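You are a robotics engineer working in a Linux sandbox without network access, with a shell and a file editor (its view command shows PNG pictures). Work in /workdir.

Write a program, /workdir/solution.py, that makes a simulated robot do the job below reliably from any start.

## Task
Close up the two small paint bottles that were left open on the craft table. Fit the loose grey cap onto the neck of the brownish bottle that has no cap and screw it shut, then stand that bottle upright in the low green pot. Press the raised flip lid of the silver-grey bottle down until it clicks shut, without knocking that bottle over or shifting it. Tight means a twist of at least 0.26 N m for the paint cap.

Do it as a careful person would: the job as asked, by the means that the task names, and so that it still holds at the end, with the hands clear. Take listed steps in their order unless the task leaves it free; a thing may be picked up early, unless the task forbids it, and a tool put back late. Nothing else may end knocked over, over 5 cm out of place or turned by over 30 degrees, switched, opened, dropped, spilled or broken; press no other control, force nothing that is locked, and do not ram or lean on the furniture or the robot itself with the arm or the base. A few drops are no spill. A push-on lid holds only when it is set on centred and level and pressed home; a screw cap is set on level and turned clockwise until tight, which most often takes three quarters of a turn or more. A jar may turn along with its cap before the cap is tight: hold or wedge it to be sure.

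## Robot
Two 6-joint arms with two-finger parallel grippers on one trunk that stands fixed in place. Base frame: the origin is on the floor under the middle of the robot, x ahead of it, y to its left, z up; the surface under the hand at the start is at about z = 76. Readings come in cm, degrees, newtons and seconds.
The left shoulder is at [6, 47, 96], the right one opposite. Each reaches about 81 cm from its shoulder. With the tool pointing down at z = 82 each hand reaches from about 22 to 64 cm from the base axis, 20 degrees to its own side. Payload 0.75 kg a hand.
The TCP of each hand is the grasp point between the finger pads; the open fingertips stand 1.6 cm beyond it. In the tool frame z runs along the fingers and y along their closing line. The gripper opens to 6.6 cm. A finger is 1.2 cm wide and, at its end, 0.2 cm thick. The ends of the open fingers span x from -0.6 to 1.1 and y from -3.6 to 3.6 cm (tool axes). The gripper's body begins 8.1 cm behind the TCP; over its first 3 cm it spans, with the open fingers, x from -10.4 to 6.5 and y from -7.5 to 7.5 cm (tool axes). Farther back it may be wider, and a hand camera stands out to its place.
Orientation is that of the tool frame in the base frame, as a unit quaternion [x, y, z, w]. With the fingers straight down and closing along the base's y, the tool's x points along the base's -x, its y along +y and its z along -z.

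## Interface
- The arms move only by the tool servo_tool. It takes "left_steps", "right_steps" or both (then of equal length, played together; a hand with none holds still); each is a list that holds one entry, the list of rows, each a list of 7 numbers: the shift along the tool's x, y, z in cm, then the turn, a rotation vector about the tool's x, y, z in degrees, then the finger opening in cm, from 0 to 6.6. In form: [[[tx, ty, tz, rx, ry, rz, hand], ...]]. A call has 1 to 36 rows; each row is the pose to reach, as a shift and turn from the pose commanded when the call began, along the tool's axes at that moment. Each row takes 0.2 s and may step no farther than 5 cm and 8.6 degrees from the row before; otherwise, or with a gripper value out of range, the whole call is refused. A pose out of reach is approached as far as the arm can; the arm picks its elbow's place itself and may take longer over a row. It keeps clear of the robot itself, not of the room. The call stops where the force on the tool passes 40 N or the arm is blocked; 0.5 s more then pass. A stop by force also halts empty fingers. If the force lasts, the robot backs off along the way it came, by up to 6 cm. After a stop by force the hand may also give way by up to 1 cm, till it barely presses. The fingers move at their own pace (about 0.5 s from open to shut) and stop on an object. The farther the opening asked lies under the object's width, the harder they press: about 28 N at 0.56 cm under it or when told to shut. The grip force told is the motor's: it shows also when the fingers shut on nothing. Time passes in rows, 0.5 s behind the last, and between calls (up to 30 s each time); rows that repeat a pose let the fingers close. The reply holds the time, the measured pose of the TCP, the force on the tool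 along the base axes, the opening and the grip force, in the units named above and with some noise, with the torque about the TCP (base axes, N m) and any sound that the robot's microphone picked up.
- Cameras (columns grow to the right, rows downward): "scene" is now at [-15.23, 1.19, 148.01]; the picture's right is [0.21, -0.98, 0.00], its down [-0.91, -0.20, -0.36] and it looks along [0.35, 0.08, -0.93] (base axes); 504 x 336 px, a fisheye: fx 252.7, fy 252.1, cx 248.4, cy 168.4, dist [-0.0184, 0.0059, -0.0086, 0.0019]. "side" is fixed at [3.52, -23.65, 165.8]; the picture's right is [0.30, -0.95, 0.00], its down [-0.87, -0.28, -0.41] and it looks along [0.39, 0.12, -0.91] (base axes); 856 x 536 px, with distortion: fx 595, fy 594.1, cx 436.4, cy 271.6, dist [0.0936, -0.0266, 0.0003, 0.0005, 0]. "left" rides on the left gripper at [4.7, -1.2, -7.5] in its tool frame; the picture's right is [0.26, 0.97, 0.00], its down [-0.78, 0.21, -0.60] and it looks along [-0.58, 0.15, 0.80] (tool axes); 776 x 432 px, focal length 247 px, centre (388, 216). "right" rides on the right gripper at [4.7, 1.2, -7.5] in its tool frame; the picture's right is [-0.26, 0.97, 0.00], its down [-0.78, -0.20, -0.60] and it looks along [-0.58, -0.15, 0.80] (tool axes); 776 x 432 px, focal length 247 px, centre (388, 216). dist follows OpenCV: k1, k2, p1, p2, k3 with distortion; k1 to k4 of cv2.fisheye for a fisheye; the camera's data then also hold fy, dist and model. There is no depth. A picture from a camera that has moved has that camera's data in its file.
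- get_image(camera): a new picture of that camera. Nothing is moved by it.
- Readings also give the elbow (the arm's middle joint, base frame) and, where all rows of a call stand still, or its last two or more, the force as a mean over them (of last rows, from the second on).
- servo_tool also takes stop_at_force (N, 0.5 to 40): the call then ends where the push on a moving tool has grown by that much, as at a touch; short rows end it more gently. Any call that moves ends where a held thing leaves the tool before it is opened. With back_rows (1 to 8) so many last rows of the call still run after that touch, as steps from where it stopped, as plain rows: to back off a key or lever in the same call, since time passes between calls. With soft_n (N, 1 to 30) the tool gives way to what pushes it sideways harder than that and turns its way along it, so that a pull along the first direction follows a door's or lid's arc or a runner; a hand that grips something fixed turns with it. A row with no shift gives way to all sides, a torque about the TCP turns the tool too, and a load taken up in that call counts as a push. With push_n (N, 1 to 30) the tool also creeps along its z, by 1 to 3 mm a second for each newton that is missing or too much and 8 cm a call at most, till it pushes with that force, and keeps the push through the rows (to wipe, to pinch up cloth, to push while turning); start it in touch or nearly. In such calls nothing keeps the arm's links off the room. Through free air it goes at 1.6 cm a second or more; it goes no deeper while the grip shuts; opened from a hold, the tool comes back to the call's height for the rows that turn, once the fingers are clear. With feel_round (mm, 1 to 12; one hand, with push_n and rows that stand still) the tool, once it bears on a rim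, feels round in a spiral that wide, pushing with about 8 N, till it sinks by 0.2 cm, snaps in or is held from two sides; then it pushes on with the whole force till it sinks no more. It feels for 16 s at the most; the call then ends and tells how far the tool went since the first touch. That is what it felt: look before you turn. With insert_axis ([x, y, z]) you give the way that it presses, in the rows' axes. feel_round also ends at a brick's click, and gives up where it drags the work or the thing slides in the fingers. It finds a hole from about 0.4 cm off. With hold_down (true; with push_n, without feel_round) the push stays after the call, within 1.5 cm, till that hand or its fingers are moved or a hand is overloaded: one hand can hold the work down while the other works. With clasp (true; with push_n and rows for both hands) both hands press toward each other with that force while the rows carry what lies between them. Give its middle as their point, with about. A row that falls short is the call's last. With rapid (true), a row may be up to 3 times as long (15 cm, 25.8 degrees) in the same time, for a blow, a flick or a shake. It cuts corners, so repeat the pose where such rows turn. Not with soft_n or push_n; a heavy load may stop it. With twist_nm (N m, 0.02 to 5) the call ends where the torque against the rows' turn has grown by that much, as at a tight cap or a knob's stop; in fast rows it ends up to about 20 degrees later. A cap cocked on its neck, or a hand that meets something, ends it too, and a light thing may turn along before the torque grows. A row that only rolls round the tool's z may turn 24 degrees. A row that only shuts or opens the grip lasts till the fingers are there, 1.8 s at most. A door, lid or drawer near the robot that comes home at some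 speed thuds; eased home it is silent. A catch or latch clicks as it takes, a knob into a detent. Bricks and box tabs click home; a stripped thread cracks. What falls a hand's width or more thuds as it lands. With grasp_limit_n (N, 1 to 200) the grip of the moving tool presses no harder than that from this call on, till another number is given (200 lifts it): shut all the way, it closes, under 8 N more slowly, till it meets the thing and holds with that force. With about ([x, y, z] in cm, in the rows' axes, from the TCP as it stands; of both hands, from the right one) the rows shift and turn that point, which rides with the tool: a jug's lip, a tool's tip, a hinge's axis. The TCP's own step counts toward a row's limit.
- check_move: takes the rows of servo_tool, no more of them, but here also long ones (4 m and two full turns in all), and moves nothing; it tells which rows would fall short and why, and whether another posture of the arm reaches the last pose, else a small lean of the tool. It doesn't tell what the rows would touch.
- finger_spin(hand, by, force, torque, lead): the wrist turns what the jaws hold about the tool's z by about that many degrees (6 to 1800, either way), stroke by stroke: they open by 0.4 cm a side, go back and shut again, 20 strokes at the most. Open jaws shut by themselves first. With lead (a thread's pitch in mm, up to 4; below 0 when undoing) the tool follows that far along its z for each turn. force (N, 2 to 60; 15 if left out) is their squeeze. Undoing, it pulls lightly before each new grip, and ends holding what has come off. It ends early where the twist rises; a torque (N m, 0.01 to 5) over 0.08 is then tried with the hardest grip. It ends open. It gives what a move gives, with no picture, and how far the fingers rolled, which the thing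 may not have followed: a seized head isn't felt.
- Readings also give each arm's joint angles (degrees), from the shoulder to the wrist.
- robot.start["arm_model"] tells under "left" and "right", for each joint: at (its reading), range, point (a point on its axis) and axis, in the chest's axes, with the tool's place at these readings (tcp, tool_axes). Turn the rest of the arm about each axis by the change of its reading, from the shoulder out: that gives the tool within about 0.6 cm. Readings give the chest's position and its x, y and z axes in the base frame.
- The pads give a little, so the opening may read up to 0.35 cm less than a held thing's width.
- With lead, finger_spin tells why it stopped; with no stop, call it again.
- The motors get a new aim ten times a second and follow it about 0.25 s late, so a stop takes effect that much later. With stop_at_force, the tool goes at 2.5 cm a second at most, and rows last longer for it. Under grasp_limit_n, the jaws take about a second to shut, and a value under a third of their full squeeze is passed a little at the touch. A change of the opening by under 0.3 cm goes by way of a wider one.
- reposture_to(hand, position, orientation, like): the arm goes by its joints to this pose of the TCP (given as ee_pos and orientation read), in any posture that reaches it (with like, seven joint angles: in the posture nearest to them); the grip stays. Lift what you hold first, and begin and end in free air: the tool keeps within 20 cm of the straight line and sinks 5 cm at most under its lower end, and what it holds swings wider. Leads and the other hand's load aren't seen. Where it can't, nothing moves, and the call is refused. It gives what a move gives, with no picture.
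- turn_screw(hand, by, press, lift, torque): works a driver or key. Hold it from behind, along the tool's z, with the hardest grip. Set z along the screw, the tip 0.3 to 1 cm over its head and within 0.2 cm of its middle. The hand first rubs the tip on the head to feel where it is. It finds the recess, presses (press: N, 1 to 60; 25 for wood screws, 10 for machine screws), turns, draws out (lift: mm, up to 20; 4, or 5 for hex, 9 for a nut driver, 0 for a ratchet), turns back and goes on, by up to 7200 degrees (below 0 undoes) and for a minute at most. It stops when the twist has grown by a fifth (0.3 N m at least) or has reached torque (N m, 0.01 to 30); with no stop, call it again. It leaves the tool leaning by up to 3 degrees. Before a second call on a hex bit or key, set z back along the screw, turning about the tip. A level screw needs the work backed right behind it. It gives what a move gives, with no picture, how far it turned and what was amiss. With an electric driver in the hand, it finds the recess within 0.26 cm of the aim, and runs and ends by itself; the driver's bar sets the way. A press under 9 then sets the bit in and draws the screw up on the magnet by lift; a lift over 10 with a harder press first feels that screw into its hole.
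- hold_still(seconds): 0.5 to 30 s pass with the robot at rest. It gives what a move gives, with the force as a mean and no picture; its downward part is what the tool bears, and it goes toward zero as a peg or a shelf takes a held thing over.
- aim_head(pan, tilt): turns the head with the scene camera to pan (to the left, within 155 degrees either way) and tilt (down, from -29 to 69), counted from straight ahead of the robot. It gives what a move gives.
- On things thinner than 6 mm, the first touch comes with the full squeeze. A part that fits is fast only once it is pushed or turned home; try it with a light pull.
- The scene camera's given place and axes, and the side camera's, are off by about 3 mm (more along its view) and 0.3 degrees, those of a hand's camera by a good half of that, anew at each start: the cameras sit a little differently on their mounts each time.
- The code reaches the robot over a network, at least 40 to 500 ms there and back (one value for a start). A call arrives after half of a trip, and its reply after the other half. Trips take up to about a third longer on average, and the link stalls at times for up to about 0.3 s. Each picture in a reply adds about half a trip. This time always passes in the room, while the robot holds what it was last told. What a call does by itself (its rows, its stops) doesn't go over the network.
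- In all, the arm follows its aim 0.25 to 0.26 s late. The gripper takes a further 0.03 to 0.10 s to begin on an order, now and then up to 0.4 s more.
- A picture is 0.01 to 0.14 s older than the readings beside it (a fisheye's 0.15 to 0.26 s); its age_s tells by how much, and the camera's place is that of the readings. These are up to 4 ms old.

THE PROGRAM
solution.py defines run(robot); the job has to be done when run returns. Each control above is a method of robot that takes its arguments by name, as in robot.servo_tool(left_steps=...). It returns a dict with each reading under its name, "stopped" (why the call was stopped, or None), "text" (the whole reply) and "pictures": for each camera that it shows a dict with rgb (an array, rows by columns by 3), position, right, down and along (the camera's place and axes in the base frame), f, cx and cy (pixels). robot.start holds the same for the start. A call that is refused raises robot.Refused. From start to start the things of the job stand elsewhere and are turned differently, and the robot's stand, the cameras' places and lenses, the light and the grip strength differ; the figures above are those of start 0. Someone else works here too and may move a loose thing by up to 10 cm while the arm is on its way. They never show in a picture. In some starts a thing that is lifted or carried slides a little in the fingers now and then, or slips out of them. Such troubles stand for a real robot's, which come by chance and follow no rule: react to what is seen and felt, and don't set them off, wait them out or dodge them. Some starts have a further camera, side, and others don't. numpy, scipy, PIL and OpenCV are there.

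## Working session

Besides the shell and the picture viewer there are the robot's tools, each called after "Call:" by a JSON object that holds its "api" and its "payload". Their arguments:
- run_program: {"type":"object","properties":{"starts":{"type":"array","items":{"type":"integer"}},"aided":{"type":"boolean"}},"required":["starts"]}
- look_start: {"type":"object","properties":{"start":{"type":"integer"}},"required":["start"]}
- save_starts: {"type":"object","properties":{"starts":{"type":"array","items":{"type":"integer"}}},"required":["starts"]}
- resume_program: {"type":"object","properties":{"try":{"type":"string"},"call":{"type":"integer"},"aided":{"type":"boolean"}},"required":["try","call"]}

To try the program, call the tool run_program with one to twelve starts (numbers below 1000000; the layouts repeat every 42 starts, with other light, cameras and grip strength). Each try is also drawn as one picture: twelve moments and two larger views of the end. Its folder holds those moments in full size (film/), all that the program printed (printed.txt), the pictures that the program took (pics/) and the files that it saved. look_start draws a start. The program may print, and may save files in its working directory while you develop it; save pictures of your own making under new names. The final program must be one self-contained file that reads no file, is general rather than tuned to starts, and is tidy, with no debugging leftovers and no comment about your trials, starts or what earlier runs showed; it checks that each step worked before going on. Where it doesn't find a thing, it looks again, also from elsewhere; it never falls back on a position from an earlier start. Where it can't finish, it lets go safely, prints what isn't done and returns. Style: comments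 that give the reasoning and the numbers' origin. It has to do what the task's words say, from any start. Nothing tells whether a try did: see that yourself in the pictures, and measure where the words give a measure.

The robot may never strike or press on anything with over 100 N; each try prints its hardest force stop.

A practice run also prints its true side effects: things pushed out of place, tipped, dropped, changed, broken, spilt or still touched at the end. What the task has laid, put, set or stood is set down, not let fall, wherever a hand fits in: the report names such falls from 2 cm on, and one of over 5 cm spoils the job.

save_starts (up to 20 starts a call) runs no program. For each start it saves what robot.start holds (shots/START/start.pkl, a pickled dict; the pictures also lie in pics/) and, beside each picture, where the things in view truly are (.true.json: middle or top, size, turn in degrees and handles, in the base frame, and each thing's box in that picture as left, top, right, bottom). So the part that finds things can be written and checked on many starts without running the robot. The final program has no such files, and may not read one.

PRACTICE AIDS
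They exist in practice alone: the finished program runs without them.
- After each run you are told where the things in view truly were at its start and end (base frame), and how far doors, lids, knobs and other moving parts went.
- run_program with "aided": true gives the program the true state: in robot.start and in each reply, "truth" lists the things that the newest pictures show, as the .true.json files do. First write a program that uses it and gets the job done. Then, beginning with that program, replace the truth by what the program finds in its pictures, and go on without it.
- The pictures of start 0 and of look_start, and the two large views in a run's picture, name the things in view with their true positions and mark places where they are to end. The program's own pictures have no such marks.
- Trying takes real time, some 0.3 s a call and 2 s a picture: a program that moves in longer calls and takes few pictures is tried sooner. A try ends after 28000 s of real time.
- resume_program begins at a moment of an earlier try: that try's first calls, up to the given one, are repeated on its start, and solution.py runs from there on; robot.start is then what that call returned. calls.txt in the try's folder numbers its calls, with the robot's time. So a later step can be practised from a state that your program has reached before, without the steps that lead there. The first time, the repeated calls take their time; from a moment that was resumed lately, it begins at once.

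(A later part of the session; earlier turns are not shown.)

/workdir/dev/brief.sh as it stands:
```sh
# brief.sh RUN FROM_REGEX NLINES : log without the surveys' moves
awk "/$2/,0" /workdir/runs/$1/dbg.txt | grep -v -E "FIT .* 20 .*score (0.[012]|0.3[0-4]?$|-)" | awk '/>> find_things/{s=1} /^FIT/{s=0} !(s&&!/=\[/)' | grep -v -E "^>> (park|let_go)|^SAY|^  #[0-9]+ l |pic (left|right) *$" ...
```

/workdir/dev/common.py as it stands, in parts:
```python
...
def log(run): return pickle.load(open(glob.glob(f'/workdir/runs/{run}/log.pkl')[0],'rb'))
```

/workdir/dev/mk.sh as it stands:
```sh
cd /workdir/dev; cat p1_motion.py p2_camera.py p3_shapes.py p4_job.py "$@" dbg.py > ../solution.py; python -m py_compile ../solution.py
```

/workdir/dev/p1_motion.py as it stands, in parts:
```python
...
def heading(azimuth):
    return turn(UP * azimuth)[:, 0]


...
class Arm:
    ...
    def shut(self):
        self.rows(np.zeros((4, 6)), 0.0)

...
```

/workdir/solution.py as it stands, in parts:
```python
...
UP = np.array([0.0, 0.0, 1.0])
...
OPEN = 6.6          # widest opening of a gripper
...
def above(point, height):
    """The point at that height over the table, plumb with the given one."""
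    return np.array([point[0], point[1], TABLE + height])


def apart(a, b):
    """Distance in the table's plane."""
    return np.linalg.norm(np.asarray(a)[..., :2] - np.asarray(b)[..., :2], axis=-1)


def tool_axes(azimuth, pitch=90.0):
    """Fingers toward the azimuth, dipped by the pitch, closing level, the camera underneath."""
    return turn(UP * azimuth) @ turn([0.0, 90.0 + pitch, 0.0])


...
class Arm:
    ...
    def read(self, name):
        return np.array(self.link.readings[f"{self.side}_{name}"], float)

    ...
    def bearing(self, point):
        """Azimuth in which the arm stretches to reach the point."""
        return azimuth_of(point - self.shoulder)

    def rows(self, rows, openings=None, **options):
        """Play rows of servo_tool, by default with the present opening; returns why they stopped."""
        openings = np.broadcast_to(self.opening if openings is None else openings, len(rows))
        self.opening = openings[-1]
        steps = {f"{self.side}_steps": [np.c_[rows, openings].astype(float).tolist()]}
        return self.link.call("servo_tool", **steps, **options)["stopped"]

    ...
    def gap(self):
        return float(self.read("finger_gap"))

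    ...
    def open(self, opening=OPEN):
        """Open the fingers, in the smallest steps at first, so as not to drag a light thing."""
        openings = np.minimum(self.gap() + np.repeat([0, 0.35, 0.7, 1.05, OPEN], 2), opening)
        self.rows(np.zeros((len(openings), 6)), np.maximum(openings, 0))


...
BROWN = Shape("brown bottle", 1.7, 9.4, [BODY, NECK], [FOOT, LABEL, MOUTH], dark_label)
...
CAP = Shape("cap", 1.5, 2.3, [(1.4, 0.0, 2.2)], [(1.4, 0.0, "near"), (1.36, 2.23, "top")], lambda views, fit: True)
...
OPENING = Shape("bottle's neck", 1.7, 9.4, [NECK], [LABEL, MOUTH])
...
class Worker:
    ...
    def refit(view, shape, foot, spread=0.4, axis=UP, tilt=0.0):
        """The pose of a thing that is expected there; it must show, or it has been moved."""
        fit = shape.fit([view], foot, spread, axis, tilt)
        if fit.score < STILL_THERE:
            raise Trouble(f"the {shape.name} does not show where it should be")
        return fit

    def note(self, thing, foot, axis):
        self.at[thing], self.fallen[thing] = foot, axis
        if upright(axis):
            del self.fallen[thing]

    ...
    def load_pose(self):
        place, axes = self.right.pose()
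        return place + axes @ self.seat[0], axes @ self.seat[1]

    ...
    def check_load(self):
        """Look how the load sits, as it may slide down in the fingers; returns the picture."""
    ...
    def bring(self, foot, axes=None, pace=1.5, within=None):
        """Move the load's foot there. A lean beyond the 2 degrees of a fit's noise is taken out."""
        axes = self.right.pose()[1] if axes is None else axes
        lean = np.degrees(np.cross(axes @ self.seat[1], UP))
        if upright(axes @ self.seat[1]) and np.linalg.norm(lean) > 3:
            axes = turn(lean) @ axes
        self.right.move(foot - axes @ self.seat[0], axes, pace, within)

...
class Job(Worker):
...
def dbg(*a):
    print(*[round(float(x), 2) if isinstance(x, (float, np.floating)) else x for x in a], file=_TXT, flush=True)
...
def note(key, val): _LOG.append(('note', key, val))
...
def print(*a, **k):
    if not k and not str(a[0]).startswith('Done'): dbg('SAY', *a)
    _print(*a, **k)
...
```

```bash
cd /workdir && cat dev/x_common.py dev/x6.py dev/off.py dev/common.py | cut -c1-200
```

```text
SURVEY = {"right": [((30, -42, 102), 0, 100), ((40, -32, 99), -40, 100), ((42, -24, 96), 20, 80),
                    ((46, -22, 96), 100, 95), ((36, -14, 102), 30, 100), ((42, -4, 96), 40, 60), ((36,-30,100),0,90)],
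          "left": [((36, 18, 100), 0, 95), ((44, 16, 97), -100, 90), ((38, 4, 98), -30, 72),
                   ((40, 0, 95), -50, 50), ((42, 14, 95), -65, 55)]}
def snap(link, arm):
    r = link.robot.get_image(camera=arm.side)
    return View(r['pictures'][arm.side], arm)
def truth(link, show=()):
    o = {}
    T = link.robot.get_image(camera='scene')['truth'] + link.robot.get_image(camera='right')['truth']
    for t in T:
        n = t['name']
        if n == 'water pot' and 'centre' in t: o['pot'] = t
        elif n == 'silver paint bottle': o['silver'] = t
        elif n == 'silver bottle flip lid': o['lid'] = t
        elif n == 'stone taupe paint bottle': o['brown'] = t
        elif n == 'stone taupe bottle flip lid': o['caplid'] = t
    for t in T:
        if t['name'] == 'paint cap' and 'caplid' in o and np.linalg.norm(np.array(t['centre']) - o['caplid']['centre']) < 2.5: o['cap'] = t
    for k in show: dbg('TRUE', k, {a: b for a, b in o.get(k, {}).items() if a in ('centre', 'yaw', 'tilt', 'now', 'axis')})
    return o
def survey(robot):
    link = Link(robot); L, R = Arm(link, 'left'), Arm(link, 'right')
    link.call('aim_head', pan=-14, tilt=50)
    L.move(np.array([30, 28, 102.]), tool_axes(-20, 90))
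    views = []
    for arm in (R, L):
        for p, a, d in SURVEY[arm.side]:
            arm.move(np.array(p, float), tool_axes(a, d)); views.append(snap(link, arm))
    dbg('calib', calibrate([L, R], views), L.offset, L.mount, R.offset, R.mount)
    note('calib', [L.offset, L.mount, R.offset, R.mount])
    return link, L, R
def resumed(robot, run):
    link = Link(robot); L, R = Arm(link, 'left'), Arm(link, 'right')
    L.offset, L.mount, R.offset, R.mount = map(np.array, run)
    note('calib', [L.offset, L.mount, R.offset, R.mount])
    return link, L, R
def where(arm, tag=''):
    p, a = arm.pose(); dbg('POSE', tag, arm.side, p, 'z', np.degrees(a[:, 2]), 'y', np.degrees(a[2, 1]))
CAL0 = [[1.4,-1.12,0.71,-2.16,-0.37,2.66],[.08,0,-.24,0,0,0],[-1.55,0.01,-0.37,3.94,2.12,-0.4],[-.04,-.02,-.24,0,0,0]]
def tr(link, *show):
    T = link.readings['truth']; o = {}
    for t in T:
        n = t['name']
        if n == 'water pot' and 'centre' in t: o['pot'] = t
        elif n == 'silver paint bottle': o['silver'] = t
        elif n == 'silver bottle flip lid': o['lid'] = t
        elif n == 'stone taupe paint bottle': o['brown'] = t
        elif n == 'stone taupe bottle flip lid': o['caplid'] = t
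    for t in T:
        if t['name'] == 'paint cap' and 'caplid' in o and np.linalg.norm(np.array(t['centre']) - o['caplid']['centre']) < 2.5: o['cap'] = t
    if show: dbg('TRUE', *[(k, [b for a, b in o.get(k, {}).items() if a in ('centre', 'yaw', 'tilt', 'now')]) for k in show])
    return {k: np.array(v['centre']) for k, v in o.items()}
def run(robot):
    job = Job(robot); R = job.right; link = job.link
    job.park(job.left)
    R.move(np.array([35, -4, 92.]), tool_axes(-20))
    R.rows([[0, 0, .5 * k, 0, 0, 0] for k in range(1, 8)], stop_at_force=.5)
    qc = R.joints(); out = []
    def rec(j, d):
        out.append((j, d, link.readings['t'], qc.copy(), R.joints(), R.read('ft_force'), R.read('wrist_torque')))
    def hold(j, d):
        rec(j, d)
        for s in [.5] * 6 + [1] * 3 + [2] * 2:
            link.call('hold_still', seconds=s); rec(j, d)
    hold(-1, 0)
    for j in (1, 2, 4, 0, 3):
        for d in ((3, -3, -.3, .3, 1, -1) if j in (1, 2) else (2, -2, .3)):
            p, a, _ = R.forward(qc); qc[j] += d; p2, a2, _ = R.forward(qc)
            R.rows([np.r_[a.T @ (p2 - p), rotvec(a.T @ a2)]]); hold(j, d)
    note('id', out)
import sys,os
os.environ['OMP_NUM_THREADS']='1'
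sys.path.insert(0,'/workdir/dev')
from common import *
def lib(*files):
    g={'__name__':'offline'}
    exec(compile(''.join(open('/workdir/dev/'+f).read() for f in files),'lib','exec'),g)
    return g
class FakeRobot:
    def __init__(s,start): s.start=start
def replay(g,run):
    """views of a logged run with the calibration that the run noted"""
    Lg=log(run); link=g['Link'](FakeRobot(Lg[0][2])); arms={s:g['Arm'](link,s) for s in('left','right')}
    cal=[l[2] for l in Lg if l[0]=='note' and l[1]=='calib']
    if cal: arms['left'].offset,arms['left'].mount,arms['right'].offset,arms['right'].mount=map(np.array,cal[-1])
    V={};n=0;tag=''
    for name,kw,r in Lg[1:]:
        if name=='note':
            if kw=='tag': tag=r
            continue
        n+=1
        if name=='get_image':
            c=kw['camera']
            if c in arms: v=V[n]=g['View'](r['pictures'][c],arms[c]); v.truth=r.get('truth'); v.n=n; v.tag=tag
        elif 't' in r: link.readings=r
    return arms,V
import json,pickle,glob,numpy as np,os
def load(s):
    d=pickle.load(open(f'/workdir/shots/{s}/start.pkl','rb'))
    T=[]
    for f in glob.glob(f'/workdir/shots/{s}/pics/*.true.json'):
        T+=json.load(open(f))['things']
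    return d,T
def pick(T):
    o={}
    for t in T:
        n=t['name']
        if n=='paint cap': o['cap' if t['centre'][2]<t['foot_top_z'][0]+1 and not any(abs(u.get('centre',[0,0])[0]-t['centre'][0])<.5 and abs(u.get('centre',[0,0])[1]-t['centre'][1])<.5 and u['name']=
        elif n=='water pot': o['pot' if 'centre' in t else 'potin']=t
        elif n=='silver paint bottle': o['silver']=t
        elif n=='silver bottle flip lid': o['lid']=t
        elif n.endswith('paint bottle'): o['brown']=t
        elif n.endswith('flip lid'): o['caplid']=t
    return o
from scipy.spatial.transform import Rotation as Rot
from scipy.optimize import least_squares
import itertools
np.set_printoptions(precision=2,suppress=True,linewidth=170)
def camR(p): return np.array([p['right'],p['down'],p['along']]).T
def truepose(p,things,W=776,H=432):
    R0=camR(p);c0=np.array(p['position'])
    L=[t for t in things if 'box' in t and len(t.get('size',[]))==3 and t.get('tilt',1)==0]
    def res(x):
        R=Rot.from_rotvec(x[:3]).as_matrix()@R0;c=c0+x[3:];r=[]
        for t in L:
            P=np.array(list(itertools.product([-.5,.5],repeat=3)))*t['size']
            P=Rot.from_euler('z',t['yaw'],degrees=True).apply(P)+t['centre']
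            q=(P-c)@R
            u=q[:,:2]/q[:,2:]*p['f']+[p['cx'],p['cy']]
            b=np.r_[u.min(0),u.max(0)];B=np.array(t['box'])
            ok=(B>1)&(B<np.array([W,H,W,H])-2)
            r+=list((b-B)[ok])
        return np.array(r+list(x[3:]*.1))
    s=least_squares(res,np.zeros(6),loss='soft_l1')
    return s.x,np.median(abs(s.fun)),len(s.fun)
import cv2
def proj(p,P,R=None,c=None):
    R=camR(p) if R is None else R;c=np.array(p['position']) if c is None else c
    q=(P-c)@R;z=np.maximum(q[...,2],1e-3);x,y=q[...,0]/z,q[...,1]/z
    if p.get('model')=='fisheye':
        r=np.hypot(x,y)+1e-9;t=np.arctan(r);k=p['dist'];s=t*(1+k[0]*t**2+k[1]*t**4+k[2]*t**6+k[3]*t**8)/r;x,y=x*s,y*s
    elif p.get('model')=='radial':
        r=x*x+y*y;k=p['dist'];s=1+k[0]*r+k[1]*r*r;x,y=x*s+2*k[2]*x*y+k[3]*(r+2*x*x),y*s+k[2]*(r+2*y*y)+2*k[3]*x*y
    return np.stack([x*p['f']+p['cx'],y*p.get('fy',p['f'])+p['cy']],-1)
def ortho(p,box,res,z=76,R=None,c=None):
    X,Y=np.meshgrid(np.arange(box[1],box[0],-res),np.arange(box[3],box[2],-res),indexing='ij')
    u=proj(p,np.stack([X,Y,X*0+z],-1),R,c).astype('f')
    return cv2.remap(p['rgb'],u[...,0],u[...,1],cv2.INTER_CUBIC)
def pics(run):
    L=pickle.load(open(glob.glob(f'/workdir/runs/{run}*/log.pkl')[0],'rb'))
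    return [(l[1],l[2]['pictures'][l[1]]) for l in L if l[0]=='pic']
J=[0,1,3,4,5,6]
class Kin:
    def __init__(s,m):
        s.q0=np.array(m['at'])[J];s.pt=np.array(m['point'])[J]+[0,0,96];s.ax=np.array(m['axis'])[J];s.ax/=np.linalg.norm(s.ax,axis=1)[:,None]
        s.p=np.array(m['tcp'])+[0,0,96];s.R=Rot.from_matrix(np.array(m['tool_axes']).T).as_matrix()
    def fk(s,q):
        R=np.eye(3);t=np.zeros(3);A=[];P=[]
        Rs=Rot.from_rotvec(s.ax*np.radians(q-s.q0)[:,None]).as_matrix()
        for a,p,r in zip(s.ax,s.pt,Rs):
            A.append(R@a);P.append(R@p+t);t=t+R@(p-r@p);R=R@r
        p=R@s.p+t;A=np.array(A)
        return p,R@s.R,np.vstack([np.cross(A,p-np.array(P)).T,A.T])
    def ik(s,p,R,q):
        q=np.array(q,float)
        for i in range(30):
            a,b,Jm=s.fk(q);e=np.r_[p-a,Rot.from_matrix(R@b.T).as_rotvec()]
            q+=np.clip(np.degrees(np.linalg.solve(Jm,e)),-15,15)
            if abs(e).max()<1e-4:break
        return q
def log(run): return pickle.load(open(glob.glob(f'/workdir/runs/{run}/log.pkl')[0],'rb'))
```

```bash
cd /workdir && for r in 026_start35 026_start36 027_start38; do echo == $r; awk '/>> set_cap_on/,/>> screw_cap|>> let_go/' runs/$r/dbg.txt | sed 's/q6 [-0-9.]* //; s/Tz [-0-9.]* //' | cut -c1-260 | head -34; done
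```

```text
== 026_start35
>> set_cap_on 
  #76 r p [46.76, -21.25, 79.15] F [6.6, 3.1, -4.0] g 2.63 32.7    cap=[[46.8,-22.1,78.0],-180.0,1]
  #77 r p [46.87, -21.09, 79.77] F [11.0, 8.0, -3.1] g 2.63 33.1    cap=[[46.9,-21.9,78.7],-180.0,0]
  #78 r p [46.92, -21.23, 89.39] F [6.1, 3.6, -2.0] g 2.63 32.8    cap=[[46.9,-22.0,88.2],-180.0,0]
  #79 r p [38.6, -8.86, 89.64] F [4.4, 4.4, 1.2] g 2.63 32.8    cap=[[38.8,-9.9,88.5],127.0,1]
  #80 pic right 
FIT cap 1 [ 38.2  -10.11  87.93] d [0.02 0.02 0.04] lean [1.15 3.31] score 0.82
FIT bottle's neck 1 [35.26 -8.98 76.13] d [ 0.03 -0.14  0.07] score 0.76
  #81 r p [35.61, -7.81, 87.92] F [7.3, 8.5, -0.8] g 2.63 33.5    cap=[[35.9,-8.8,86.8],127.0,3]
  #82 r p [35.51, -7.9, 88.38] F [4.1, 2.6, -3.8] g 2.63 32.9    cap=[[35.8,-8.9,87.3],127.0,3]
  #83 r p [35.47, -7.78, 88.17] F [-2.0, -2.5, -1.9] g 2.63 32.7    cap=[[35.8,-8.8,87.0],127.0,4]
  #84 r p [35.49, -7.75, 87.64] F [-1.8, -1.7, -1.1] g 2.63 32.6    cap=[[35.8,-8.7,86.5],127.0,4]
  #85 r p [35.86, -7.39, 87.45] F [9.5, 14.6, 15.2] g 2.63 33.0 {'push_n': 8, 'feel_round': 3}  {'the right tool went since the first touch': [0.05, -0.05, -0.03]} brown=[[35.8,-8.8,80.7],-167.0,0] cap=[[36.3,-8.3,86.3],126.0,6]
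  #86 r p [35.49, -8.19, 87.32] F [-4.5, -5.0, -2.4] g 2.63 33.1    brown=[[35.7,-8.9,80.7],-167.0,0] cap=[[35.7,-9.2,86.2],127.0,1]
  #87 r p [38.33, -8.98, 88.73] F [10.0, 13.3, -0.1] g 2.63 32.8    cap=[[38.6,-9.9,87.6],127.0,3]
  #88 pic right 
FIT cap 1 [ 38.02 -10.13  87.01] d [ 0.04 -0.    0.03] lean [ 0.34 -1.08] score 0.81
FIT bottle's neck 1 [35.11 -9.12 76.33] d [-0.15 -0.14  0.2 ] score 0.69
  #89 r p [35.55, -7.97, 88.59] F [-0.4, -1.2, -4.1] g 2.63 33.5    cap=[[35.8,-9.0,87.5],127.0,0]
  #90 r p [35.33, -7.81, 88.14] F [-4.9, -4.4, -2.8] g 2.63 33.0    cap=[[35.6,-8.9,87.0],127.0,0]
  #91 r p [35.45, -7.79, 87.89] F [-2.2, -1.5, -0.6] g 2.63 33.0    brown=[[35.8,-8.9,80.7],-167.0,0] cap=[[35.7,-8.8,86.8],127.0,1]
  #92 r p [35.45, -7.8, 87.87] F [4.7, 8.3, 1.6] g 2.63 32.8    
  #93 r p [35.64, -7.67, 86.27] F [0.6, 0.5, 2.8] g 2.63 33.2 {'push_n': 8, 'feel_round': 3} d): it sank and bears again, or is held from two sides; the commanded po {'the right tool went since the first touch': [-0.08, -0.2, -1.06]} brown=[[35.9,-8.7,80.7],-1
>> screw_cap  
== 026_start36
>> set_cap_on 
  #82 r p [46.88, -22.4, 79.59] F [0.0, -0.5, -3.3] g 2.65 31.5    brown=[[35.2,-9.7,80.8],-100.0,0] cap=[[46.7,-22.1,78.2],-180.0,1]
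  #83 r p [47.14, -22.15, 80.13] F [4.0, 2.4, -2.8] g 2.65 31.9    cap=[[47.0,-21.9,78.7],-180.0,0]
  #84 r p [46.8, -22.11, 89.55] F [0.3, -1.4, -3.8] g 2.65 31.9    brown=[[35.2,-9.7,80.9],-100.0,0] cap=[[46.7,-21.8,88.1],-180.0,0]
  #85 r p [38.65, -11.95, 90.59] F [-2.1, -1.8, -0.3] g 2.65 31.7    cap=[[38.4,-11.3,89.0],126.0,1]
  #86 pic right cap=[[38.5,-11.3,89.0],126.0,1]
FIT cap 1 [ 38.62 -10.88  88.21] d [0.11 0.11 0.02] lean [-0.52  1.81] score 0.82
FIT bottle's neck 1 [35.14 -9.25 76.15] d [-0.32  0.29  0.04] score 0.73
  #87 r p [35.27, -10.24, 88.6] F [-4.9, -6.1, -4.3] g 2.65 31.9    cap=[[35.0,-9.6,87.0],126.0,1]
  #88 r p [35.23, -10.22, 88.89] F [3.1, 5.6, -0.8] g 2.65 31.9    cap=[[35.0,-9.6,87.3],126.0,0]
  #89 r p [35.13, -10.38, 88.33] F [-1.2, -1.1, -2.9] g 2.65 32.1    cap=[[34.8,-9.8,86.8],126.0,0]
  #90 r p [35.28, -10.3, 88.38] F [4.5, 5.7, -0.9] g 2.65 31.6    cap=[[35.0,-9.7,86.8],126.0,1]
  #91 r p [35.51, -10.01, 87.8] F [-8.1, -14.2, 12.7] g 2.64 32.2 {'push_n': 8, 'feel_round': 3}  {'the right tool went since the first touch': [-0.04, 0.0, 0.01]} brown=[[35.2,-9.6,80.7],-101.0,0] cap=[[35.3,-9.3,86.2],125.0,3]
  #92 r p [35.13, -9.82, 88.45] F [-2.4, -5.2, 1.8] g 2.64 31.8    cap=[[34.9,-9.2,86.9],126.0,2]
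  #93 r p [37.66, -11.44, 89.46] F [-9.2, -11.0, -3.1] g 2.64 32.0    cap=[[37.4,-10.8,87.9],126.0,1]
  #94 pic right 
FIT cap 1 [ 37.53 -10.43  87.03] d [-0.04 -0.02 -0.03] lean [1.31 1.05] score 0.82
FIT bottle's neck 1 [35.18 -9.15 75.95] d [ 0.05  0.1  -0.2 ] score 0.75
  #95 r p [35.49, -10.2, 88.08] F [6.5, 6.8, -2.0] g 2.64 31.8    cap=[[35.2,-9.6,86.5],126.0,0]
  #96 r p [35.3, -10.12, 88.97] F [-0.6, 0.2, -4.0] g 2.64 32.2    cap=[[35.0,-9.5,87.4],126.0,0]
  #97 r p [35.44, -10.13, 88.7] F [-1.6, -3.3, -1.8] g 2.64 31.9    brown=[[35.2,-9.6,80.8],-101.0,0] cap=[[35.2,-9.5,87.1],126.0,1]
  #98 r p [35.26, -10.31, 88.21] F [-1.5, -0.9, 0.1] g 2.64 32.4    cap=[[35.0,-9.7,86.6],126.0,0]
  #99 r p [35.42, -10.21, 88.09] F [-0.8, -0.6, 0.3] g 2.64 32.0    cap=[[35.1,-9.6,86.5],126.0,0]
  #100 r p [35.42, -10.19, 86.71] F [8.1, 9.9, 5.3] g 2.64 31.8 {'push_n': 8, 'feel_round': 3} d): it sank and bears again, or is held from two sides; the commanded po {'the right tool went since the first touch': [-0.18, -0.19, -1.06]} brown=[[35.2,-9.5,80.7]
>> screw_cap  
== 027_start38
>> set_cap_on 
  #81 r p [46.79, -22.01, 79.24] F [-0.5, 0.7, -4.0] g 2.62 32.0    cap=[[46.8,-22.2,78.1],-180.0,1]
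  #82 r p [47.19, -21.76, 79.87] F [0.8, 1.2, -3.4] g 2.62 31.8    brown=[[35.7,-9.0,80.7],165.0,0] cap=[[47.2,-22.0,78.7],-180.0,0]
  #83 r p [46.82, -21.9, 89.38] F [0.4, -0.2, -3.9] g 2.62 32.1    cap=[[46.9,-22.2,88.2],-180.0,0]
  #84 r p [38.43, -10.3, 89.83] F [-2.9, -2.8, -1.9] g 4.53 0.1   {'heard': 'thud'} cap=[[43.7,-17.8,76.8],157.0,0]
!! set_cap_on test: dropped
!! cap_bottle test: dropped
SAY Trouble: test: dropped
>> let_go
>> set_cap_on 
  #153 r p [43.5, -17.67, 79.32] F [9.6, 7.1, -1.7] g 2.74 31.1    cap=[[43.6,-18.0,78.2],157.0,1]
  #154 r p [43.67, -17.38, 79.7] F [10.6, 8.1, -1.9] g 2.74 31.6    cap=[[43.8,-17.7,78.6],157.0,1]
  #155 r p [43.49, -17.83, 89.53] F [9.1, 7.9, -0.3] g 2.74 31.2    cap=[[43.6,-18.1,88.4],157.0,1]
  #156 r p [38.34, -10.18, 89.74] F [-5.9, -5.2, -3.4] g 2.71 31.7    cap=[[38.5,-10.6,88.6],96.0,1]
  #157 pic right 
FIT cap 1 [ 37.99 -10.57  87.73] d [ 0.12 -0.04 -0.1 ] lean [ 0.09 -0.15] score 0.76
FIT bottle's neck 1 [34.84 -9.03 76.  ] d [-0.24  0.34 -0.23] score 0.74
  #158 r p [35.24, -8.55, 88.23] F [4.1, 6.1, -1.0] g 2.69 30.5    cap=[[35.5,-9.0,87.2],100.0,2]
  #159 r p [35.32, -8.56, 88.3] F [3.1, 3.0, -2.4] g 2.69 30.0    cap=[[35.6,-9.0,87.2],100.0,2]
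  #160 r p [35.14, -8.44, 88.63] F [3.2, 2.9, -3.6] g 2.69 30.8    cap=[[35.4,-8.9,87.6],100.0,2]
  #161 r p [35.06, -8.5, 88.55] F [5.3, 6.5, -2.5] g 2.69 30.3    cap=[[35.4,-9.0,87.5],100.0,2]
  #162 r p [35.02, -8.73, 88.06] F [-1.9, -3.1, -2.5] g 2.69 30.1    cap=[[35.3,-9.2,87.0],100.0,2]
  #163 r p [35.24, -8.51, 88.03] F [-9.5, -12.6, -3.2] g 2.69 29.6    cap=[[35.5,-9.0,86.9],100.0,3]
  #164 r p [35.2, -8.63, 87.54] F [8.1, 9.7, 3.0] g 2.69 30.0    cap=[[35.5,-9.1,86.5],100.0,2]
  #165 r p [35.2, -8.8, 87.59] F [3.7, 6.1, -1.6] g 2.69 30.2    cap=[[35.5,-9.3,86.5],100.0,2]
  #166 r p [35.36, -8.6, 87.84] F [1.0, 0.2, -2.7] g 2.69 30.2    cap=[[35.6,-9.1,86.8],100.0,2]
  #167 r p [35.51, -8.35, 87.33] F [-8.1, -14.2, 12.3] g 2.69 29.7 {'push_n': 8, 'feel_round': 3}  {'the right tool went since the first touch': [-0.09, -0.03, -0.05]} brown=[[35.6,-9.0,80.7],164.0,0] cap=[[35.8,-8.8,86.3],101.0,4]
  #168 r p [35.0, -8.42, 87.71] F [-7.6, -8.2, -2.2] g 2.67 30.4    cap=[[35.3,-8.9,86.6],101.0,3]
  #169 r p [37.82, -9.72, 89.11] F [-7.6, -9.4, -4.1] g 2.67 29.8    cap=[[38.1,-10.2,88.1],100.0,2]
  #170 pic right 
FIT cap 1 [ 37.51 -10.19  87.17] d [ 0.06 -0.07  0.06] lean [2.52 1.09] score 0.78
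FIT bottle's neck 1 [34.93 -9.02 75.88] d [ 0.1   0.01 -0.12] score 0.75
  #171 r p [35.33, -8.66, 87.98] F [-1.1, -2.7, -4.0] g 2.69 30.1    brown=[[35.5,-9.0,80.7],164.0,0] cap=[[35.6,-9.1,86.9],100.0,2]
  #172 r p [35.2, -8.51, 88.39] F [0.8, 0.1, -3.3] g 2.67 29.8    cap=[[35.5,-9.0,87.3],100.0,2]
```

```bash
cd /workdir && cat > dev/res.py <<'EOF'
# res.py body.py RUN:call ...  -> builds solution.py that restores the job's state at these moments and runs body(job)
import sys,os
sys.path.insert(0,'/workdir/dev')
from common import *
out=[]
NAMES={'brown bottle':'BROWN','capped bottle':'CAPPED','silver bottle':'SILVER','cap':'CAP','green pot':'POT'}
for a in sys.argv[2:]:
    run,call=a.split(':');n=0;at={};cal=None;pos=None
    for name,kw,r in log(run)[1:]:
        if name=='note':
            if kw=='calib': cal=[np.round(c,4).tolist() for c in r]
            if kw=='fit' and r[0] in NAMES and r[6][2]>.45 and not r[5] and r[6][0][2]<77.5:
                k=NAMES[r[0]]
                if r[1]==1 or k not in at or at[k][2]!=n: at[k]=(np.round(r[6][0],2).tolist(),r[6][2],n)
            continue
        if n==int(call): break
        n+=1
        if 't' in r: pos=r['right_ee_pos']+r['left_ee_pos']
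    out.append((pos,cal,{k:v[0] for k,v in at.items()}))
src=f'''

_STATES = {out!r}
def run(robot):
    job = Job(robot)
    pos, cal, at = min(_STATES, key=lambda s: np.abs(np.array(s[0]) - (robot.start['right_ee_pos'] + robot.start['left_ee_pos'])).max())
    job.left.offset, job.left.mount, job.right.offset, job.right.mount = cal = list(map(np.array, cal))
    note('calib', cal)
    job.calibrated = job.surveyed = True; job.surveys = 1
    for k, v in at.items(): job.at[globals()[k]] = np.array(v)
    for arm in (job.left, job.right): arm.opening = 0.0 if arm.read('gripper_force') > 5 else min(arm.gap() + .01, OPEN)
    body(job)
'''
open('/workdir/dev/_res.py','w').write(src+open('/workdir/dev/'+sys.argv[1]).read())
os.system('sh /workdir/dev/mk.sh _res.py');print([o[2] for o in out])
EOF
cat > dev/b1.py <<'EOF'
def body(s):
    s.load = CAP; s.seat = np.array([0, 0, 2.0]), np.array([0, 0, -1.0])
    axes = tool_axes(s.left.bearing(s.at[BROWN]) + 40)
    res = {}
    for k in range(18):
        how = 'ABC'[k % 3]
        s.bring(s.at[BROWN] + 11.4 * UP - 3.0 * axes[:, 0], axes, 2.0)
        s.at[BROWN] = s.refit(s.check_load(), OPENING, s.at[BROWN], 0.5).foot
        s.seat = s.seat[0] + (s.seat[1] - [0, 0, -1]) * 1.15, np.array([0, 0, -1.0])
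        mouth = s.at[BROWN] + BROWN.height * UP
        n = 0
        dbg('HOW', how)
        if how == 'A':
            s.bring(mouth + 1.1 * UP, axes, within=0.2)
            s.bring(mouth + 0.4 * UP, axes, 0.5, 0.12)
            s.right.rows(np.zeros((10, 6)), push_n=8, feel_round=7)
        else:
            s.bring(mouth + 1.3 * UP, axes, within=0.3)
            for n in range(1, 6):
                s.bring(mouth - (0.5 if how == 'B' else 0.25) * UP, axes, 0.3)
                dbg('AT', s.load_pose()[0] - mouth)
                if s.load_pose()[0][2] < mouth[2] - .2 and apart(s.load_pose()[0], mouth) < .3 or (how == 'C' and apart(s.load_pose()[0], mouth) < .1): break
            s.right.rows(np.zeros((10, 6)), push_n=8, feel_round=7)
        cap = s.load_pose()[0]
        res.setdefault(how, []).append('%d:%.2f/%.2f' % (n, mouth[2] - cap[2], apart(cap, mouth)))
        s.bring(above(mouth, 11.4), within=.4)
    print(res)
EOF
python dev/res.py b1.py 026_start27:83 026_start35:79 026_start36:85 027_start38:156
```

```text
[{'POT': [37.4, -46.33, 76.15], 'SILVER': [46.39, -0.83, 76.06], 'BROWN': [35.07, -8.82, 76.12], 'CAP': [46.61, -26.84, 76.1]}, {'POT': [37.53, -38.35, 76.39], 'SILVER': [46.55, 3.69, 76.2], 'BROWN': [35.22, -8.84, 76.06], 'CAP': [46.37, -22.22, 76.19]}, {'POT': [39.81, -34.01, 75.98], 'SILVER': [46.74, 4.6, 76.02], 'BROWN': [35.46, -9.54, 76.11], 'CAP': [47.24, -21.29, 75.87]}, {'POT': [40.48, -37.8, 76.08], 'SILVER': [46.39, 4.1, 75.9], 'BROWN': [35.08, -9.36, 76.23], 'CAP': [43.13, -17.79, 76.06], 'CAPPED': [46.35, 4.09, 75.31]}]
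```

Call:
{"api": "resume_program", "payload": {"try": "026_start27", "call": 83, "aided": true}}

```text
start 27: the program ran to its end; ended at 353 s after 59 calls; force stops 1, the hardest at 40 N; side effects: paint taupe is still touched; paint taupe/cap is still touched; picture: runs/028_start27/film.png
truly, at the start (base frame, cm): stone taupe paint bottle middle [46.4, -14.0, 80.7], turned -121.0 degrees; water pot top [37.7, -46.3, 76.4], turned -28.0 degrees; silver bottle flip lid middle [48.2, -1.4, 87.2], turned to 70.0 degrees (shut 0.0, open 150.0); paint cap middle [47.0, -1.0, 84.9], turned 180.0 degrees; silver paint bottle middle [47.0, -1.0, 80.7], turned 180.0 degrees; stone taupe bottle flip lid middle [47.0, -27.0, 78.0], turned to -0.0 degrees (shut 0.0, open 150.0); paint cap middle [47.0, -27.0, 76.8], turned 180.0 degrees; water pot middle [37.7, -46.3, 79.2], turned -28.0 degrees; tea biscuit middle [67.5, 18.8, 79.2], turned 177.0 degrees; tea biscuit middle [68.2, 17.2, 79.0], turned 177.0 degrees; grape middle [69.1, 14.1, 78.5], turned 180.0 degrees; clay heart middle [64.4, -11.6, 77.4], turned 180.0 degrees; grape middle [70.4, 13.3, 79.9], turned 180.0 degrees; flat paintbrush middle [57.8, -19.7, 77.2], turned 0.0 degrees; grape middle [71.7, 11.6, 80.7], turned 180.0 degrees; grape middle [71.4, 14.9, 80.6], turned 180.0 degrees
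truly, at the end (base frame, cm): stone taupe paint bottle middle [35.6, -9.1, 80.9], turned -121.0 degrees; water pot top [37.7, -46.3, 76.4], turned -28.0 degrees; silver bottle flip lid middle [48.2, -1.4, 87.2], turned to 70.0 degrees (shut 0.0, open 150.0); paint cap middle [36.1, -9.8, 85.4], turned 129.0 degrees; stone taupe bottle flip lid middle [36.4, -9.9, 86.5], turned to -0.0 degrees (shut 0.0, open 150.0); silver paint bottle middle [47.0, -1.0, 80.7], turned 180.0 degrees; paint cap middle [47.0, -1.0, 84.9], turned 180.0 degrees; flat paintbrush middle [57.8, -19.7, 77.2], turned 0.0 degrees; clay heart middle [64.4, -11.6, 77.4], turned 180.0 degrees; clay flower middle [69.9, -21.9, 78.9], turned 180.0 degrees; water pot middle [37.7, -46.3, 79.2], turned -28.0 degrees; grape middle [69.1, 14.1, 78.5], turned 180.0 degrees; raw sienna paint bottle middle [76.5, -12.8, 78.9], turned -4.0 degrees; paint cap middle [76.9, -8.6, 78.9], turned -4.0 degrees; grape middle [70.4, 13.3, 79.9], turned 180.0 degrees; raw sienna bottle flip lid middle [77.0, -7.5, 78.9], turned to 0.0 degrees (shut 0.0, open 150.0)
truly, parts that move: silver bottle flip lid turns from 0 (shut) to 150 (open) degrees: 70 at the start, 70 to 70 on the way, 70 at the end; stone taupe bottle flip lid turns from 0 (shut) to 150 (open) degrees: -0 at the start, -0 to -0 on the way, -0 at the end; ivory bottle flip lid turns from 0 (shut) to 150 (open) degrees: -0 at the start, -0 to -0 on the way, -0 at the end; raw sienna bottle flip lid turns from 0 (shut) to 150 (open) degrees: 0 at the start, 0 to 0 on the way, 0 at the end; snow white bottle flip lid turns from 0 (shut) to 150 (open) degrees: -0 at the start, -0 to -0 on the way, -0 at the end
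e Trouble(stopped)
<run_path>.Trouble: stopped in row 5 (right hand): the force on the tool passed its limit at 40 N (the readings are from after the stop); the commanded pose is now the measured one
```

```bash
cd /workdir && sed 's/q6 [-0-9.]* //; s/Tz [-0-9.]* //; s/the right tool went since the first touch//; s/d): it sank.*ded po/SANK/' runs/028_start27/dbg.txt | grep -v -E "^FIT|pic right" | cut -c1-220 | head -75
```

```text
START brown=[[35.7,-9.1,80.7],-121.0,0] lid=[[48.2,-1.4,87.2],70.0] caplid=[0] silver=[[47.0,-1.0,80.7],180.0,0] pot=[[37.7,-46.3,79.2],-28.0,0] cap=[[38.8,-9.9,88.6],131.0,1]
  #1 r p [38.2, -9.88, 89.32] F [10.0, 11.2, 0.9] g 2.65 24.5    cap=[[38.4,-10.0,88.0],131.0,0]
HOW A
  #3 r p [35.27, -9.13, 88.37] F [-1.2, -1.5, -4.5] g 2.65 23.9    cap=[[35.5,-9.3,87.1],131.0,0]
  #4 r p [35.35, -9.09, 88.54] F [6.0, 6.5, -1.7] g 2.65 23.7    cap=[[35.6,-9.2,87.2],131.0,0]
  #5 r p [35.34, -8.78, 88.51] F [1.9, 1.6, 0.4] g 2.65 24.2    cap=[[35.6,-8.9,87.2],131.0,1]
  #6 r p [35.35, -8.99, 87.85] F [-4.4, -5.0, -1.1] g 2.65 24.1    cap=[[35.6,-9.1,86.6],131.0,0]
  #7 r p [35.29, -9.32, 86.51] F [7.2, 8.1, 4.8] g 2.65 24.3 {'push_n': 8, 'feel_round': 7} SANK {'': [-0.36, -0.63, -1.01]} brown=[[35.5,-9.3,80.7],-121.0,2] cap=[[35.5,-9.4,85.2],131.0,2]
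  #8 r p [35.37, -9.16, 88.98] F [-2.7, -4.0, -5.3] g 2.65 24.0    brown=[[35.5,-9.4,81.2],-121.0,1] cap=[[35.6,-9.3,87.7],131.0,1]
  #9 r p [35.41, -9.0, 89.36] F [5.8, 6.6, -2.4] g 2.65 23.8    cap=[[35.7,-9.1,88.0],131.0,2]
  #10 r p [38.01, -10.01, 89.93] F [-4.3, -3.8, -1.6] g 2.65 24.1    cap=[[38.2,-10.2,88.6],131.0,1]
HOW B
  #12 r p [35.34, -9.4, 89.01] F [1.7, 2.5, -2.0] g 2.65 23.6    brown=[[35.5,-9.4,81.1],-121.0,1] cap=[[35.6,-9.6,87.7],131.0,0]
  #13 r p [35.23, -9.32, 89.54] F [2.9, 3.3, -0.8] g 2.65 24.2    cap=[[35.5,-9.5,88.2],131.0,0]
  #14 r p [35.17, -9.29, 87.79] F [4.9, 4.3, 1.5] g 2.65 24.2    brown=[[35.6,-9.3,81.0],-121.0,1] cap=[[35.4,-9.4,86.5],131.0,1]
AT [-0.01  0.04 -0.21]
  #15 r p [35.47, -9.0, 86.45] F [2.8, 2.4, 2.3] g 2.62 24.6 {'push_n': 8, 'feel_round': 7} SANK {'': [0.15, 0.15, -1.07]} brown=[[35.7,-9.1,80.7],-121.0,0] cap=[[35.7,-9.1,85.2],130.0,1]
  #16 r p [35.01, -9.33, 88.86] F [9.1, 10.4, -0.7] g 2.62 24.5    brown=[[35.6,-9.3,80.8],-121.0,0] cap=[[35.3,-9.5,87.6],130.0,0]
  #17 r p [35.33, -9.43, 89.56] F [7.2, 7.0, -0.7] g 2.62 24.3    cap=[[35.6,-9.6,88.3],131.0,1]
  #18 r p [37.56, -10.34, 90.47] F [0.0, -0.5, -1.3] g 2.62 24.4    brown=[[35.6,-9.2,80.8],-121.0,0] cap=[[37.8,-10.5,89.2],131.0,0]
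HOW C
  #20 r p [35.55, -9.21, 88.81] F [6.2, 7.2, 2.0] g 2.62 23.4    cap=[[35.8,-9.4,87.5],131.0,1]
  #21 r p [35.24, -9.08, 88.74] F [-3.2, -1.7, -1.0] g 2.62 23.5    cap=[[35.5,-9.2,87.5],131.0,1]
  #22 r p [35.34, -9.05, 87.49] F [2.2, 3.2, 1.8] g 2.62 24.0    brown=[[35.7,-9.2,80.7],-121.0,0] cap=[[35.6,-9.2,86.2],131.0,1]
AT [ 0.06  0.04 -0.05]
  #23 r p [35.29, -9.32, 86.5] F [8.9, 22.4, 14.0] g 2.62 24.0 {'push_n': 8, 'feel_round': 7}  {'': [-0.34, -0.41, 0.04]} brown=[[35.5,-9.2,80.7],-121.0,2] cap=[[35.5,-9.4,85.2],131.0,2]
  #24 r p [35.27, -10.2, 88.43] F [-6.9, -4.0, 0.9] g 2.65 23.9    brown=[[35.3,-9.7,81.7],-121.0,8] cap=[[35.5,-10.4,87.2],131.0,2]
  #25 r p [35.64, -9.52, 89.34] F [2.2, 0.4, 5.0] g 2.65 23.9    brown=[[35.7,-9.5,81.6],-120.0,8] cap=[[35.9,-9.7,88.1],131.0,1]
  #26 r p [35.32, -9.1, 89.17] F [-6.1, -8.7, 0.8] g 2.65 23.8    brown=[[35.7,-9.4,81.6],-120.0,8] cap=[[35.6,-9.2,87.9],131.0,1]
  #27 r p [37.7, -10.24, 88.87] F [-5.8, -5.6, -1.9] g 2.62 24.1    brown=[[35.7,-9.4,81.5],-120.0,8] cap=[[37.9,-10.4,87.6],131.0,1]
HOW A
  #29 r p [35.85, -10.08, 88.35] F [0.4, 0.6, -4.0] g 2.62 24.2    brown=[[35.7,-9.4,81.4],-120.0,8] cap=[[36.1,-10.2,87.1],131.0,1]
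  #30 r p [35.71, -10.16, 88.92] F [5.8, 4.9, -0.9] g 2.62 23.9    brown=[[35.7,-9.3,81.4],-120.0,8] cap=[[36.0,-10.3,87.6],131.0,1]
  #31 r p [35.71, -9.98, 88.93] F [0.4, -0.1, -2.7] g 2.62 23.6    brown=[[35.7,-9.3,81.3],-120.0,8] cap=[[36.0,-10.1,87.7],131.0,1]
  #32 r p [35.66, -10.01, 88.2] F [-6.2, -8.3, -2.9] g 2.62 23.7    cap=[[35.9,-10.2,86.9],131.0,1]
  #33 r p [35.66, -9.97, 88.21] F [-3.2, -5.1, 0.1] g 2.62 23.6    cap=[[35.9,-10.1,86.9],131.0,1]
  #34 r p [35.68, -9.94, 88.12] F [5.7, 7.5, 3.2] g 2.62 23.6    brown=[[35.7,-9.3,81.2],-120.0,8] cap=[[35.9,-10.1,86.8],131.0,1]
  #35 r p [36.31, -8.96, 86.46] F [-7.5, 0.2, 16.6] g 2.6 24.0 {'push_n': 8, 'feel_round': 7}  {'': [0.38, 0.61, -0.42]} brown=[[36.2,-8.9,80.8],-120.0,4] cap=[[36.5,-9.1,85.3],132.0,4]
  #36 r p [36.03, -10.06, 87.51] F [6.5, 12.8, -0.9] g 2.6 23.6    brown=[[35.7,-9.3,81.0],-119.0,11] cap=[[36.2,-10.2,86.3],131.0,4]
  #37 r p [35.96, -10.61, 89.44] F [12.0, 13.5, 1.8] g 2.6 23.6    brown=[[35.7,-9.3,81.0],-119.0,12] cap=[[36.2,-10.8,88.2],131.0,4]
  #38 r p [35.9, -10.18, 89.82] F [-3.8, -4.9, -3.1] g 2.6 24.1    cap=[[36.1,-10.3,88.6],132.0,4]
  #39 r p [35.69, -9.97, 89.59] F [-1.0, -1.2, 1.1] g 2.6 23.9    brown=[[35.7,-9.3,80.9],-119.0,12] cap=[[35.9,-10.1,88.3],132.0,4]
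  #40 r p [38.4, -11.1, 89.54] F [-3.1, -2.7, -1.5] g 2.6 24.6    cap=[[38.6,-11.2,88.3],131.0,4]
HOW B
  #42 r p [36.06, -10.32, 87.71] F [5.9, 5.1, 2.1] g 2.6 24.1    cap=[[36.3,-10.5,86.5],131.0,3]
  #43 r p [36.31, -9.9, 87.6] F [4.8, 4.3, 14.8] g 2.6 23.8    brown=[[35.8,-9.1,80.9],-119.0,10] cap=[[36.5,-10.0,86.4],131.0,3]
AT [0.37 0.27 1.1 ]
  #44 r p [36.31, -9.8, 87.43] F [-6.3, -9.0, 20.3] g 2.62 23.8    brown=[[35.8,-9.1,80.9],-120.0,8] cap=[[36.5,-9.9,86.3],130.0,9]
AT [0.37 0.39 0.93]
  #45 r p [36.02, -9.75, 86.47] F [-8.6, -11.8, 22.0] g 2.62 23.6    brown=[[35.7,-9.2,80.9],-120.0,8] cap=[[36.2,-9.8,85.6],122.0,32]
AT [ 0.06  0.41 -0.03]
  #46 r p [35.99, -9.73, 86.38] F [0.0, 2.4, 26.9] g 2.65 23.8    cap=[[36.2,-9.8,85.5],123.0,30]
AT [ 0.02  0.43 -0.12]
  #47 r p [35.93, -9.77, 86.26] F [-2.4, 0.0, 26.2] g 2.65 24.1    brown=[[35.6,-9.2,80.9],-120.0,8] cap=[[36.1,-9.9,85.5],124.0,26]
AT [-0.05  0.38 -0.24]
  #48 r p [35.69, -9.88, 86.16] F [12.0, 23.7, 12.2] g 2.62 23.8 {'push_n': 8, 'feel_round': 7}  {'': [-0.18, -0.14, -0.08]} brown=[[35.4,-9.3,80.9],-121.0,9] cap=[[35.8,-10.0,85.4],127.0,21]
  #49 r p [36.03, -11.41, 87.6] F [-6.6, -7.1, -5.0] g 2.62 24.2    brown=[[35.6,-9.3,81.0],-122.0,20] cap=[[36.2,-11.6,86.8],126.0,21]
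  #50 r p [36.24, -10.11, 89.33] F [-3.5, -4.6, -4.6] g 2.62 24.1    cap=[[36.4,-10.3,88.5],127.0,20]
  #51 r p [38.83, -11.05, 88.68] F [9.9, 11.4, 3.4] g 2.62 23.8    cap=[[39.0,-11.2,87.9],128.0,19]
HOW C
  #53 r p [36.14, -10.61, 86.52] F [5.4, 0.8, -0.8] g 2.62 24.2    cap=[[36.3,-10.7,85.7],127.0,19]
  #54 r p [35.97, -10.47, 86.62] F [2.6, -3.7, -1.6] g 2.62 23.5    brown=[[35.5,-9.3,81.0],-122.0,18] cap=[[36.1,-10.6,85.8],127.0,19]
  #55 r p [35.89, -10.34, 86.63] F [-4.5, -14.5, -3.4] g 2.62 23.9    brown=[[35.5,-9.3,81.0],-121.0,16] cap=[[36.1,-10.5,85.8],128.0,19]
  #56 r p [36.11, -9.78, 86.15] F [-7.2, -20.2, 7.4] g 2.62 23.6    brown=[[35.6,-9.1,80.9],-120.0,13] cap=[[36.2,-9.9,85.4],128.0,18]
AT [0.34 0.38 0.92]
  #57 r p [36.14, -9.63, 86.13] F [10.9, 2.0, 22.4] g 2.62 24.2    brown=[[35.7,-9.0,80.9],-120.0,11] cap=[[36.3,-9.7,85.3],129.0,18]
AT [0.38 0.55 0.9 ]
  #58 r p [35.97, -9.68, 86.1] F [-1.6, -7.9, 25.8] g 2.62 23.9    brown=[[35.6,-9.1,80.9],-121.0,11] cap=[[36.1,-9.8,85.3],129.0,17]
AT [0.2  0.49 0.87]
  #59 r p [35.96, -9.68, 86.14] F [-0.8, -1.7, 3.0] g 2.62 24.2  ): the force on the tool passed its limit at 40 N (the readings are from {'stops so far': '1, the hardest at 40 N'} brown=[[35.6,-9.1,80.9],-121.0,10] cap=
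SAY e Trouble(stopped)
<run_path>.Trouble: stopped in row 5 (right hand): the force on the tool passed its limit at 40 N (the readings are from after the stop); the commanded pose is now the measured one

Traceback (most recent call last):
  File "solution.py", line 1320, in run
```

```bash
cd /workdir && cat > dev/b1.py <<'EOF'
def body(s):
    s.load = CAP; s.seat = np.array([0, 0, 2.0]), np.array([0, 0, -1.0])
    axes = tool_axes(s.left.bearing(s.at[BROWN]) + 40)
    res = []
    rng = np.random.default_rng(1)
    for k in range(12):
        s.bring(s.at[BROWN] + 11.4 * UP - 3.0 * axes[:, 0], axes, 2.0)
        s.at[BROWN] = s.refit(s.check_load(), OPENING, s.at[BROWN], [0.5, 0.5, 0.15]).foot
        s.seat = s.seat[0] + (s.seat[1] - [0, 0, -1]) * 1.15, np.array([0, 0, -1.0])
        mouth = s.at[BROWN] + BROWN.height * UP
        off = heading(rng.uniform(0, 360)) * (0.3 if k >= 6 else 0)
        dbg('HOW', k, off)
        s.bring(mouth + off + 1.2 * UP, axes, within=0.25)
        s.bring(mouth + off - 0.4 * UP, axes, 0.3)
        out = []
        def rec():
            cap = s.load_pose()[0]; dbg('AT', cap - mouth); out.append('%.2f/%.2f' % (mouth[2] - cap[2], apart(cap, mouth))); return mouth[2] - cap[2]
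        rec()
        s.right.rows(np.zeros((12, 6)), push_n=5)
        if rec() < .55:
            s.right.rows(np.zeros((10, 6)), push_n=8, feel_round=7); rec()
        res.append('>'.join(out))
        s.right.rows(np.zeros((8, 6)), soft_n=1)
        s.bring(above(s.load_pose()[0], 10.9), pace=.3)
        s.left.open(4.2); s.left.shut()
    print(*res, sep=' | ')
EOF
python dev/res.py b1.py 026_start27:83 026_start35:79 026_start36:85 027_start38:156 >/dev/null
```

```text
(no output)
```

Call:
{"api": "resume_program", "payload": {"try": "026_start27", "call": 83, "aided": true}}

```text
start 27: the program ran to its end; ended at 564 s after 128 calls; force stops 0; side effects: paint taupe is still touched; paint taupe/cap is still touched; picture: runs/029_start27/film.png
truly, at the start (base frame, cm): stone taupe paint bottle middle [46.4, -14.0, 80.7], turned -121.0 degrees; water pot top [37.7, -46.3, 76.4], turned -28.0 degrees; silver bottle flip lid middle [48.2, -1.4, 87.2], turned to 70.0 degrees (shut 0.0, open 150.0); paint cap middle [47.0, -1.0, 84.9], turned 180.0 degrees; silver paint bottle middle [47.0, -1.0, 80.7], turned 180.0 degrees; stone taupe bottle flip lid middle [47.0, -27.0, 78.0], turned to -0.0 degrees (shut 0.0, open 150.0); paint cap middle [47.0, -27.0, 76.8], turned 180.0 degrees; water pot middle [37.7, -46.3, 79.2], turned -28.0 degrees; tea biscuit middle [67.5, 18.8, 79.2], turned 177.0 degrees; tea biscuit middle [68.2, 17.2, 79.0], turned 177.0 degrees; grape middle [69.1, 14.1, 78.5], turned 180.0 degrees; clay heart middle [64.4, -11.6, 77.4], turned 180.0 degrees; grape middle [70.4, 13.3, 79.9], turned 180.0 degrees; flat paintbrush middle [57.8, -19.7, 77.2], turned 0.0 degrees; grape middle [71.7, 11.6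, 80.7], turned 180.0 degrees; grape middle [71.4, 14.9, 80.6], turned 180.0 degrees
truly, at the end (base frame, cm): stone taupe paint bottle middle [35.1, -8.8, 80.7], turned -124.0 degrees; water pot top [37.7, -46.3, 76.4], turned -28.0 degrees; silver bottle flip lid middle [48.2, -1.4, 87.2], turned to 70.0 degrees (shut 0.0, open 150.0); stone taupe bottle flip lid middle [34.9, -8.6, 88.3], turned to -0.0 degrees (shut 0.0, open 150.0); paint cap middle [34.9, -8.6, 87.1], turned 130.0 degrees; silver paint bottle middle [47.0, -1.0, 80.7], turned 180.0 degrees; paint cap middle [47.0, -1.0, 84.9], turned 180.0 degrees; flat paintbrush middle [57.8, -19.7, 77.2], turned 0.0 degrees; clay heart middle [64.4, -11.6, 77.4], turned 180.0 degrees; clay flower middle [69.9, -21.9, 78.9], turned 180.0 degrees; water pot middle [37.7, -46.3, 79.2], turned -28.0 degrees; grape middle [69.1, 14.1, 78.5], turned 180.0 degrees; raw sienna paint bottle middle [76.5, -12.8, 78.9], turned -4.0 degrees; grape middle [70.4, 13.3, 79.9], turned 180.0 degrees; paint cap middle [76.9, -8.6, 78.9], turned -4.0 degrees; raw sienna bottle flip lid middle [77.0, -7.5, 78.9], turned to 0.0 degrees (shut 0.0, open 150.0)
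truly, parts that move: silver bottle flip lid turns from 0 (shut) to 150 (open) degrees: 70 at the start, 70 to 70 on the way, 70 at the end; stone taupe bottle flip lid turns from 0 (shut) to 150 (open) degrees: -0 at the start, -0 to -0 on the way, -0 at the end; raw sienna bottle flip lid turns from 0 (shut) to 150 (open) degrees: 0 at the start, 0 to 0 on the way, 0 at the end
-0.00/0.11>-0.00/0.36>1.00/0.20 | -0.21/0.06>0.02/0.62>0.03/1.09 | -0.03/0.11>0.02/0.56>1.04/0.23 | -0.02/0.04>0.02/0.41>1.02/0.24 | -0.15/0.19>-0.07/0.61>0.93/0.16 | -0.06/0.13>-0.04/0.62>0.98/0.15 | -0.01/0.16>0.03/0.44>1.06/0.27 | -0.05/0.37>-0.06/0.59>0.96/0.06 | -0.10/0.36>-0.04/0.40>0.98/0.37 | -0.01/0.52>-0.03/0.84>0.02/1.40 | -0.03/0.18>1.01/0.26 | -0.29/0.30>-0.01/0.45>0.99/0.47
```

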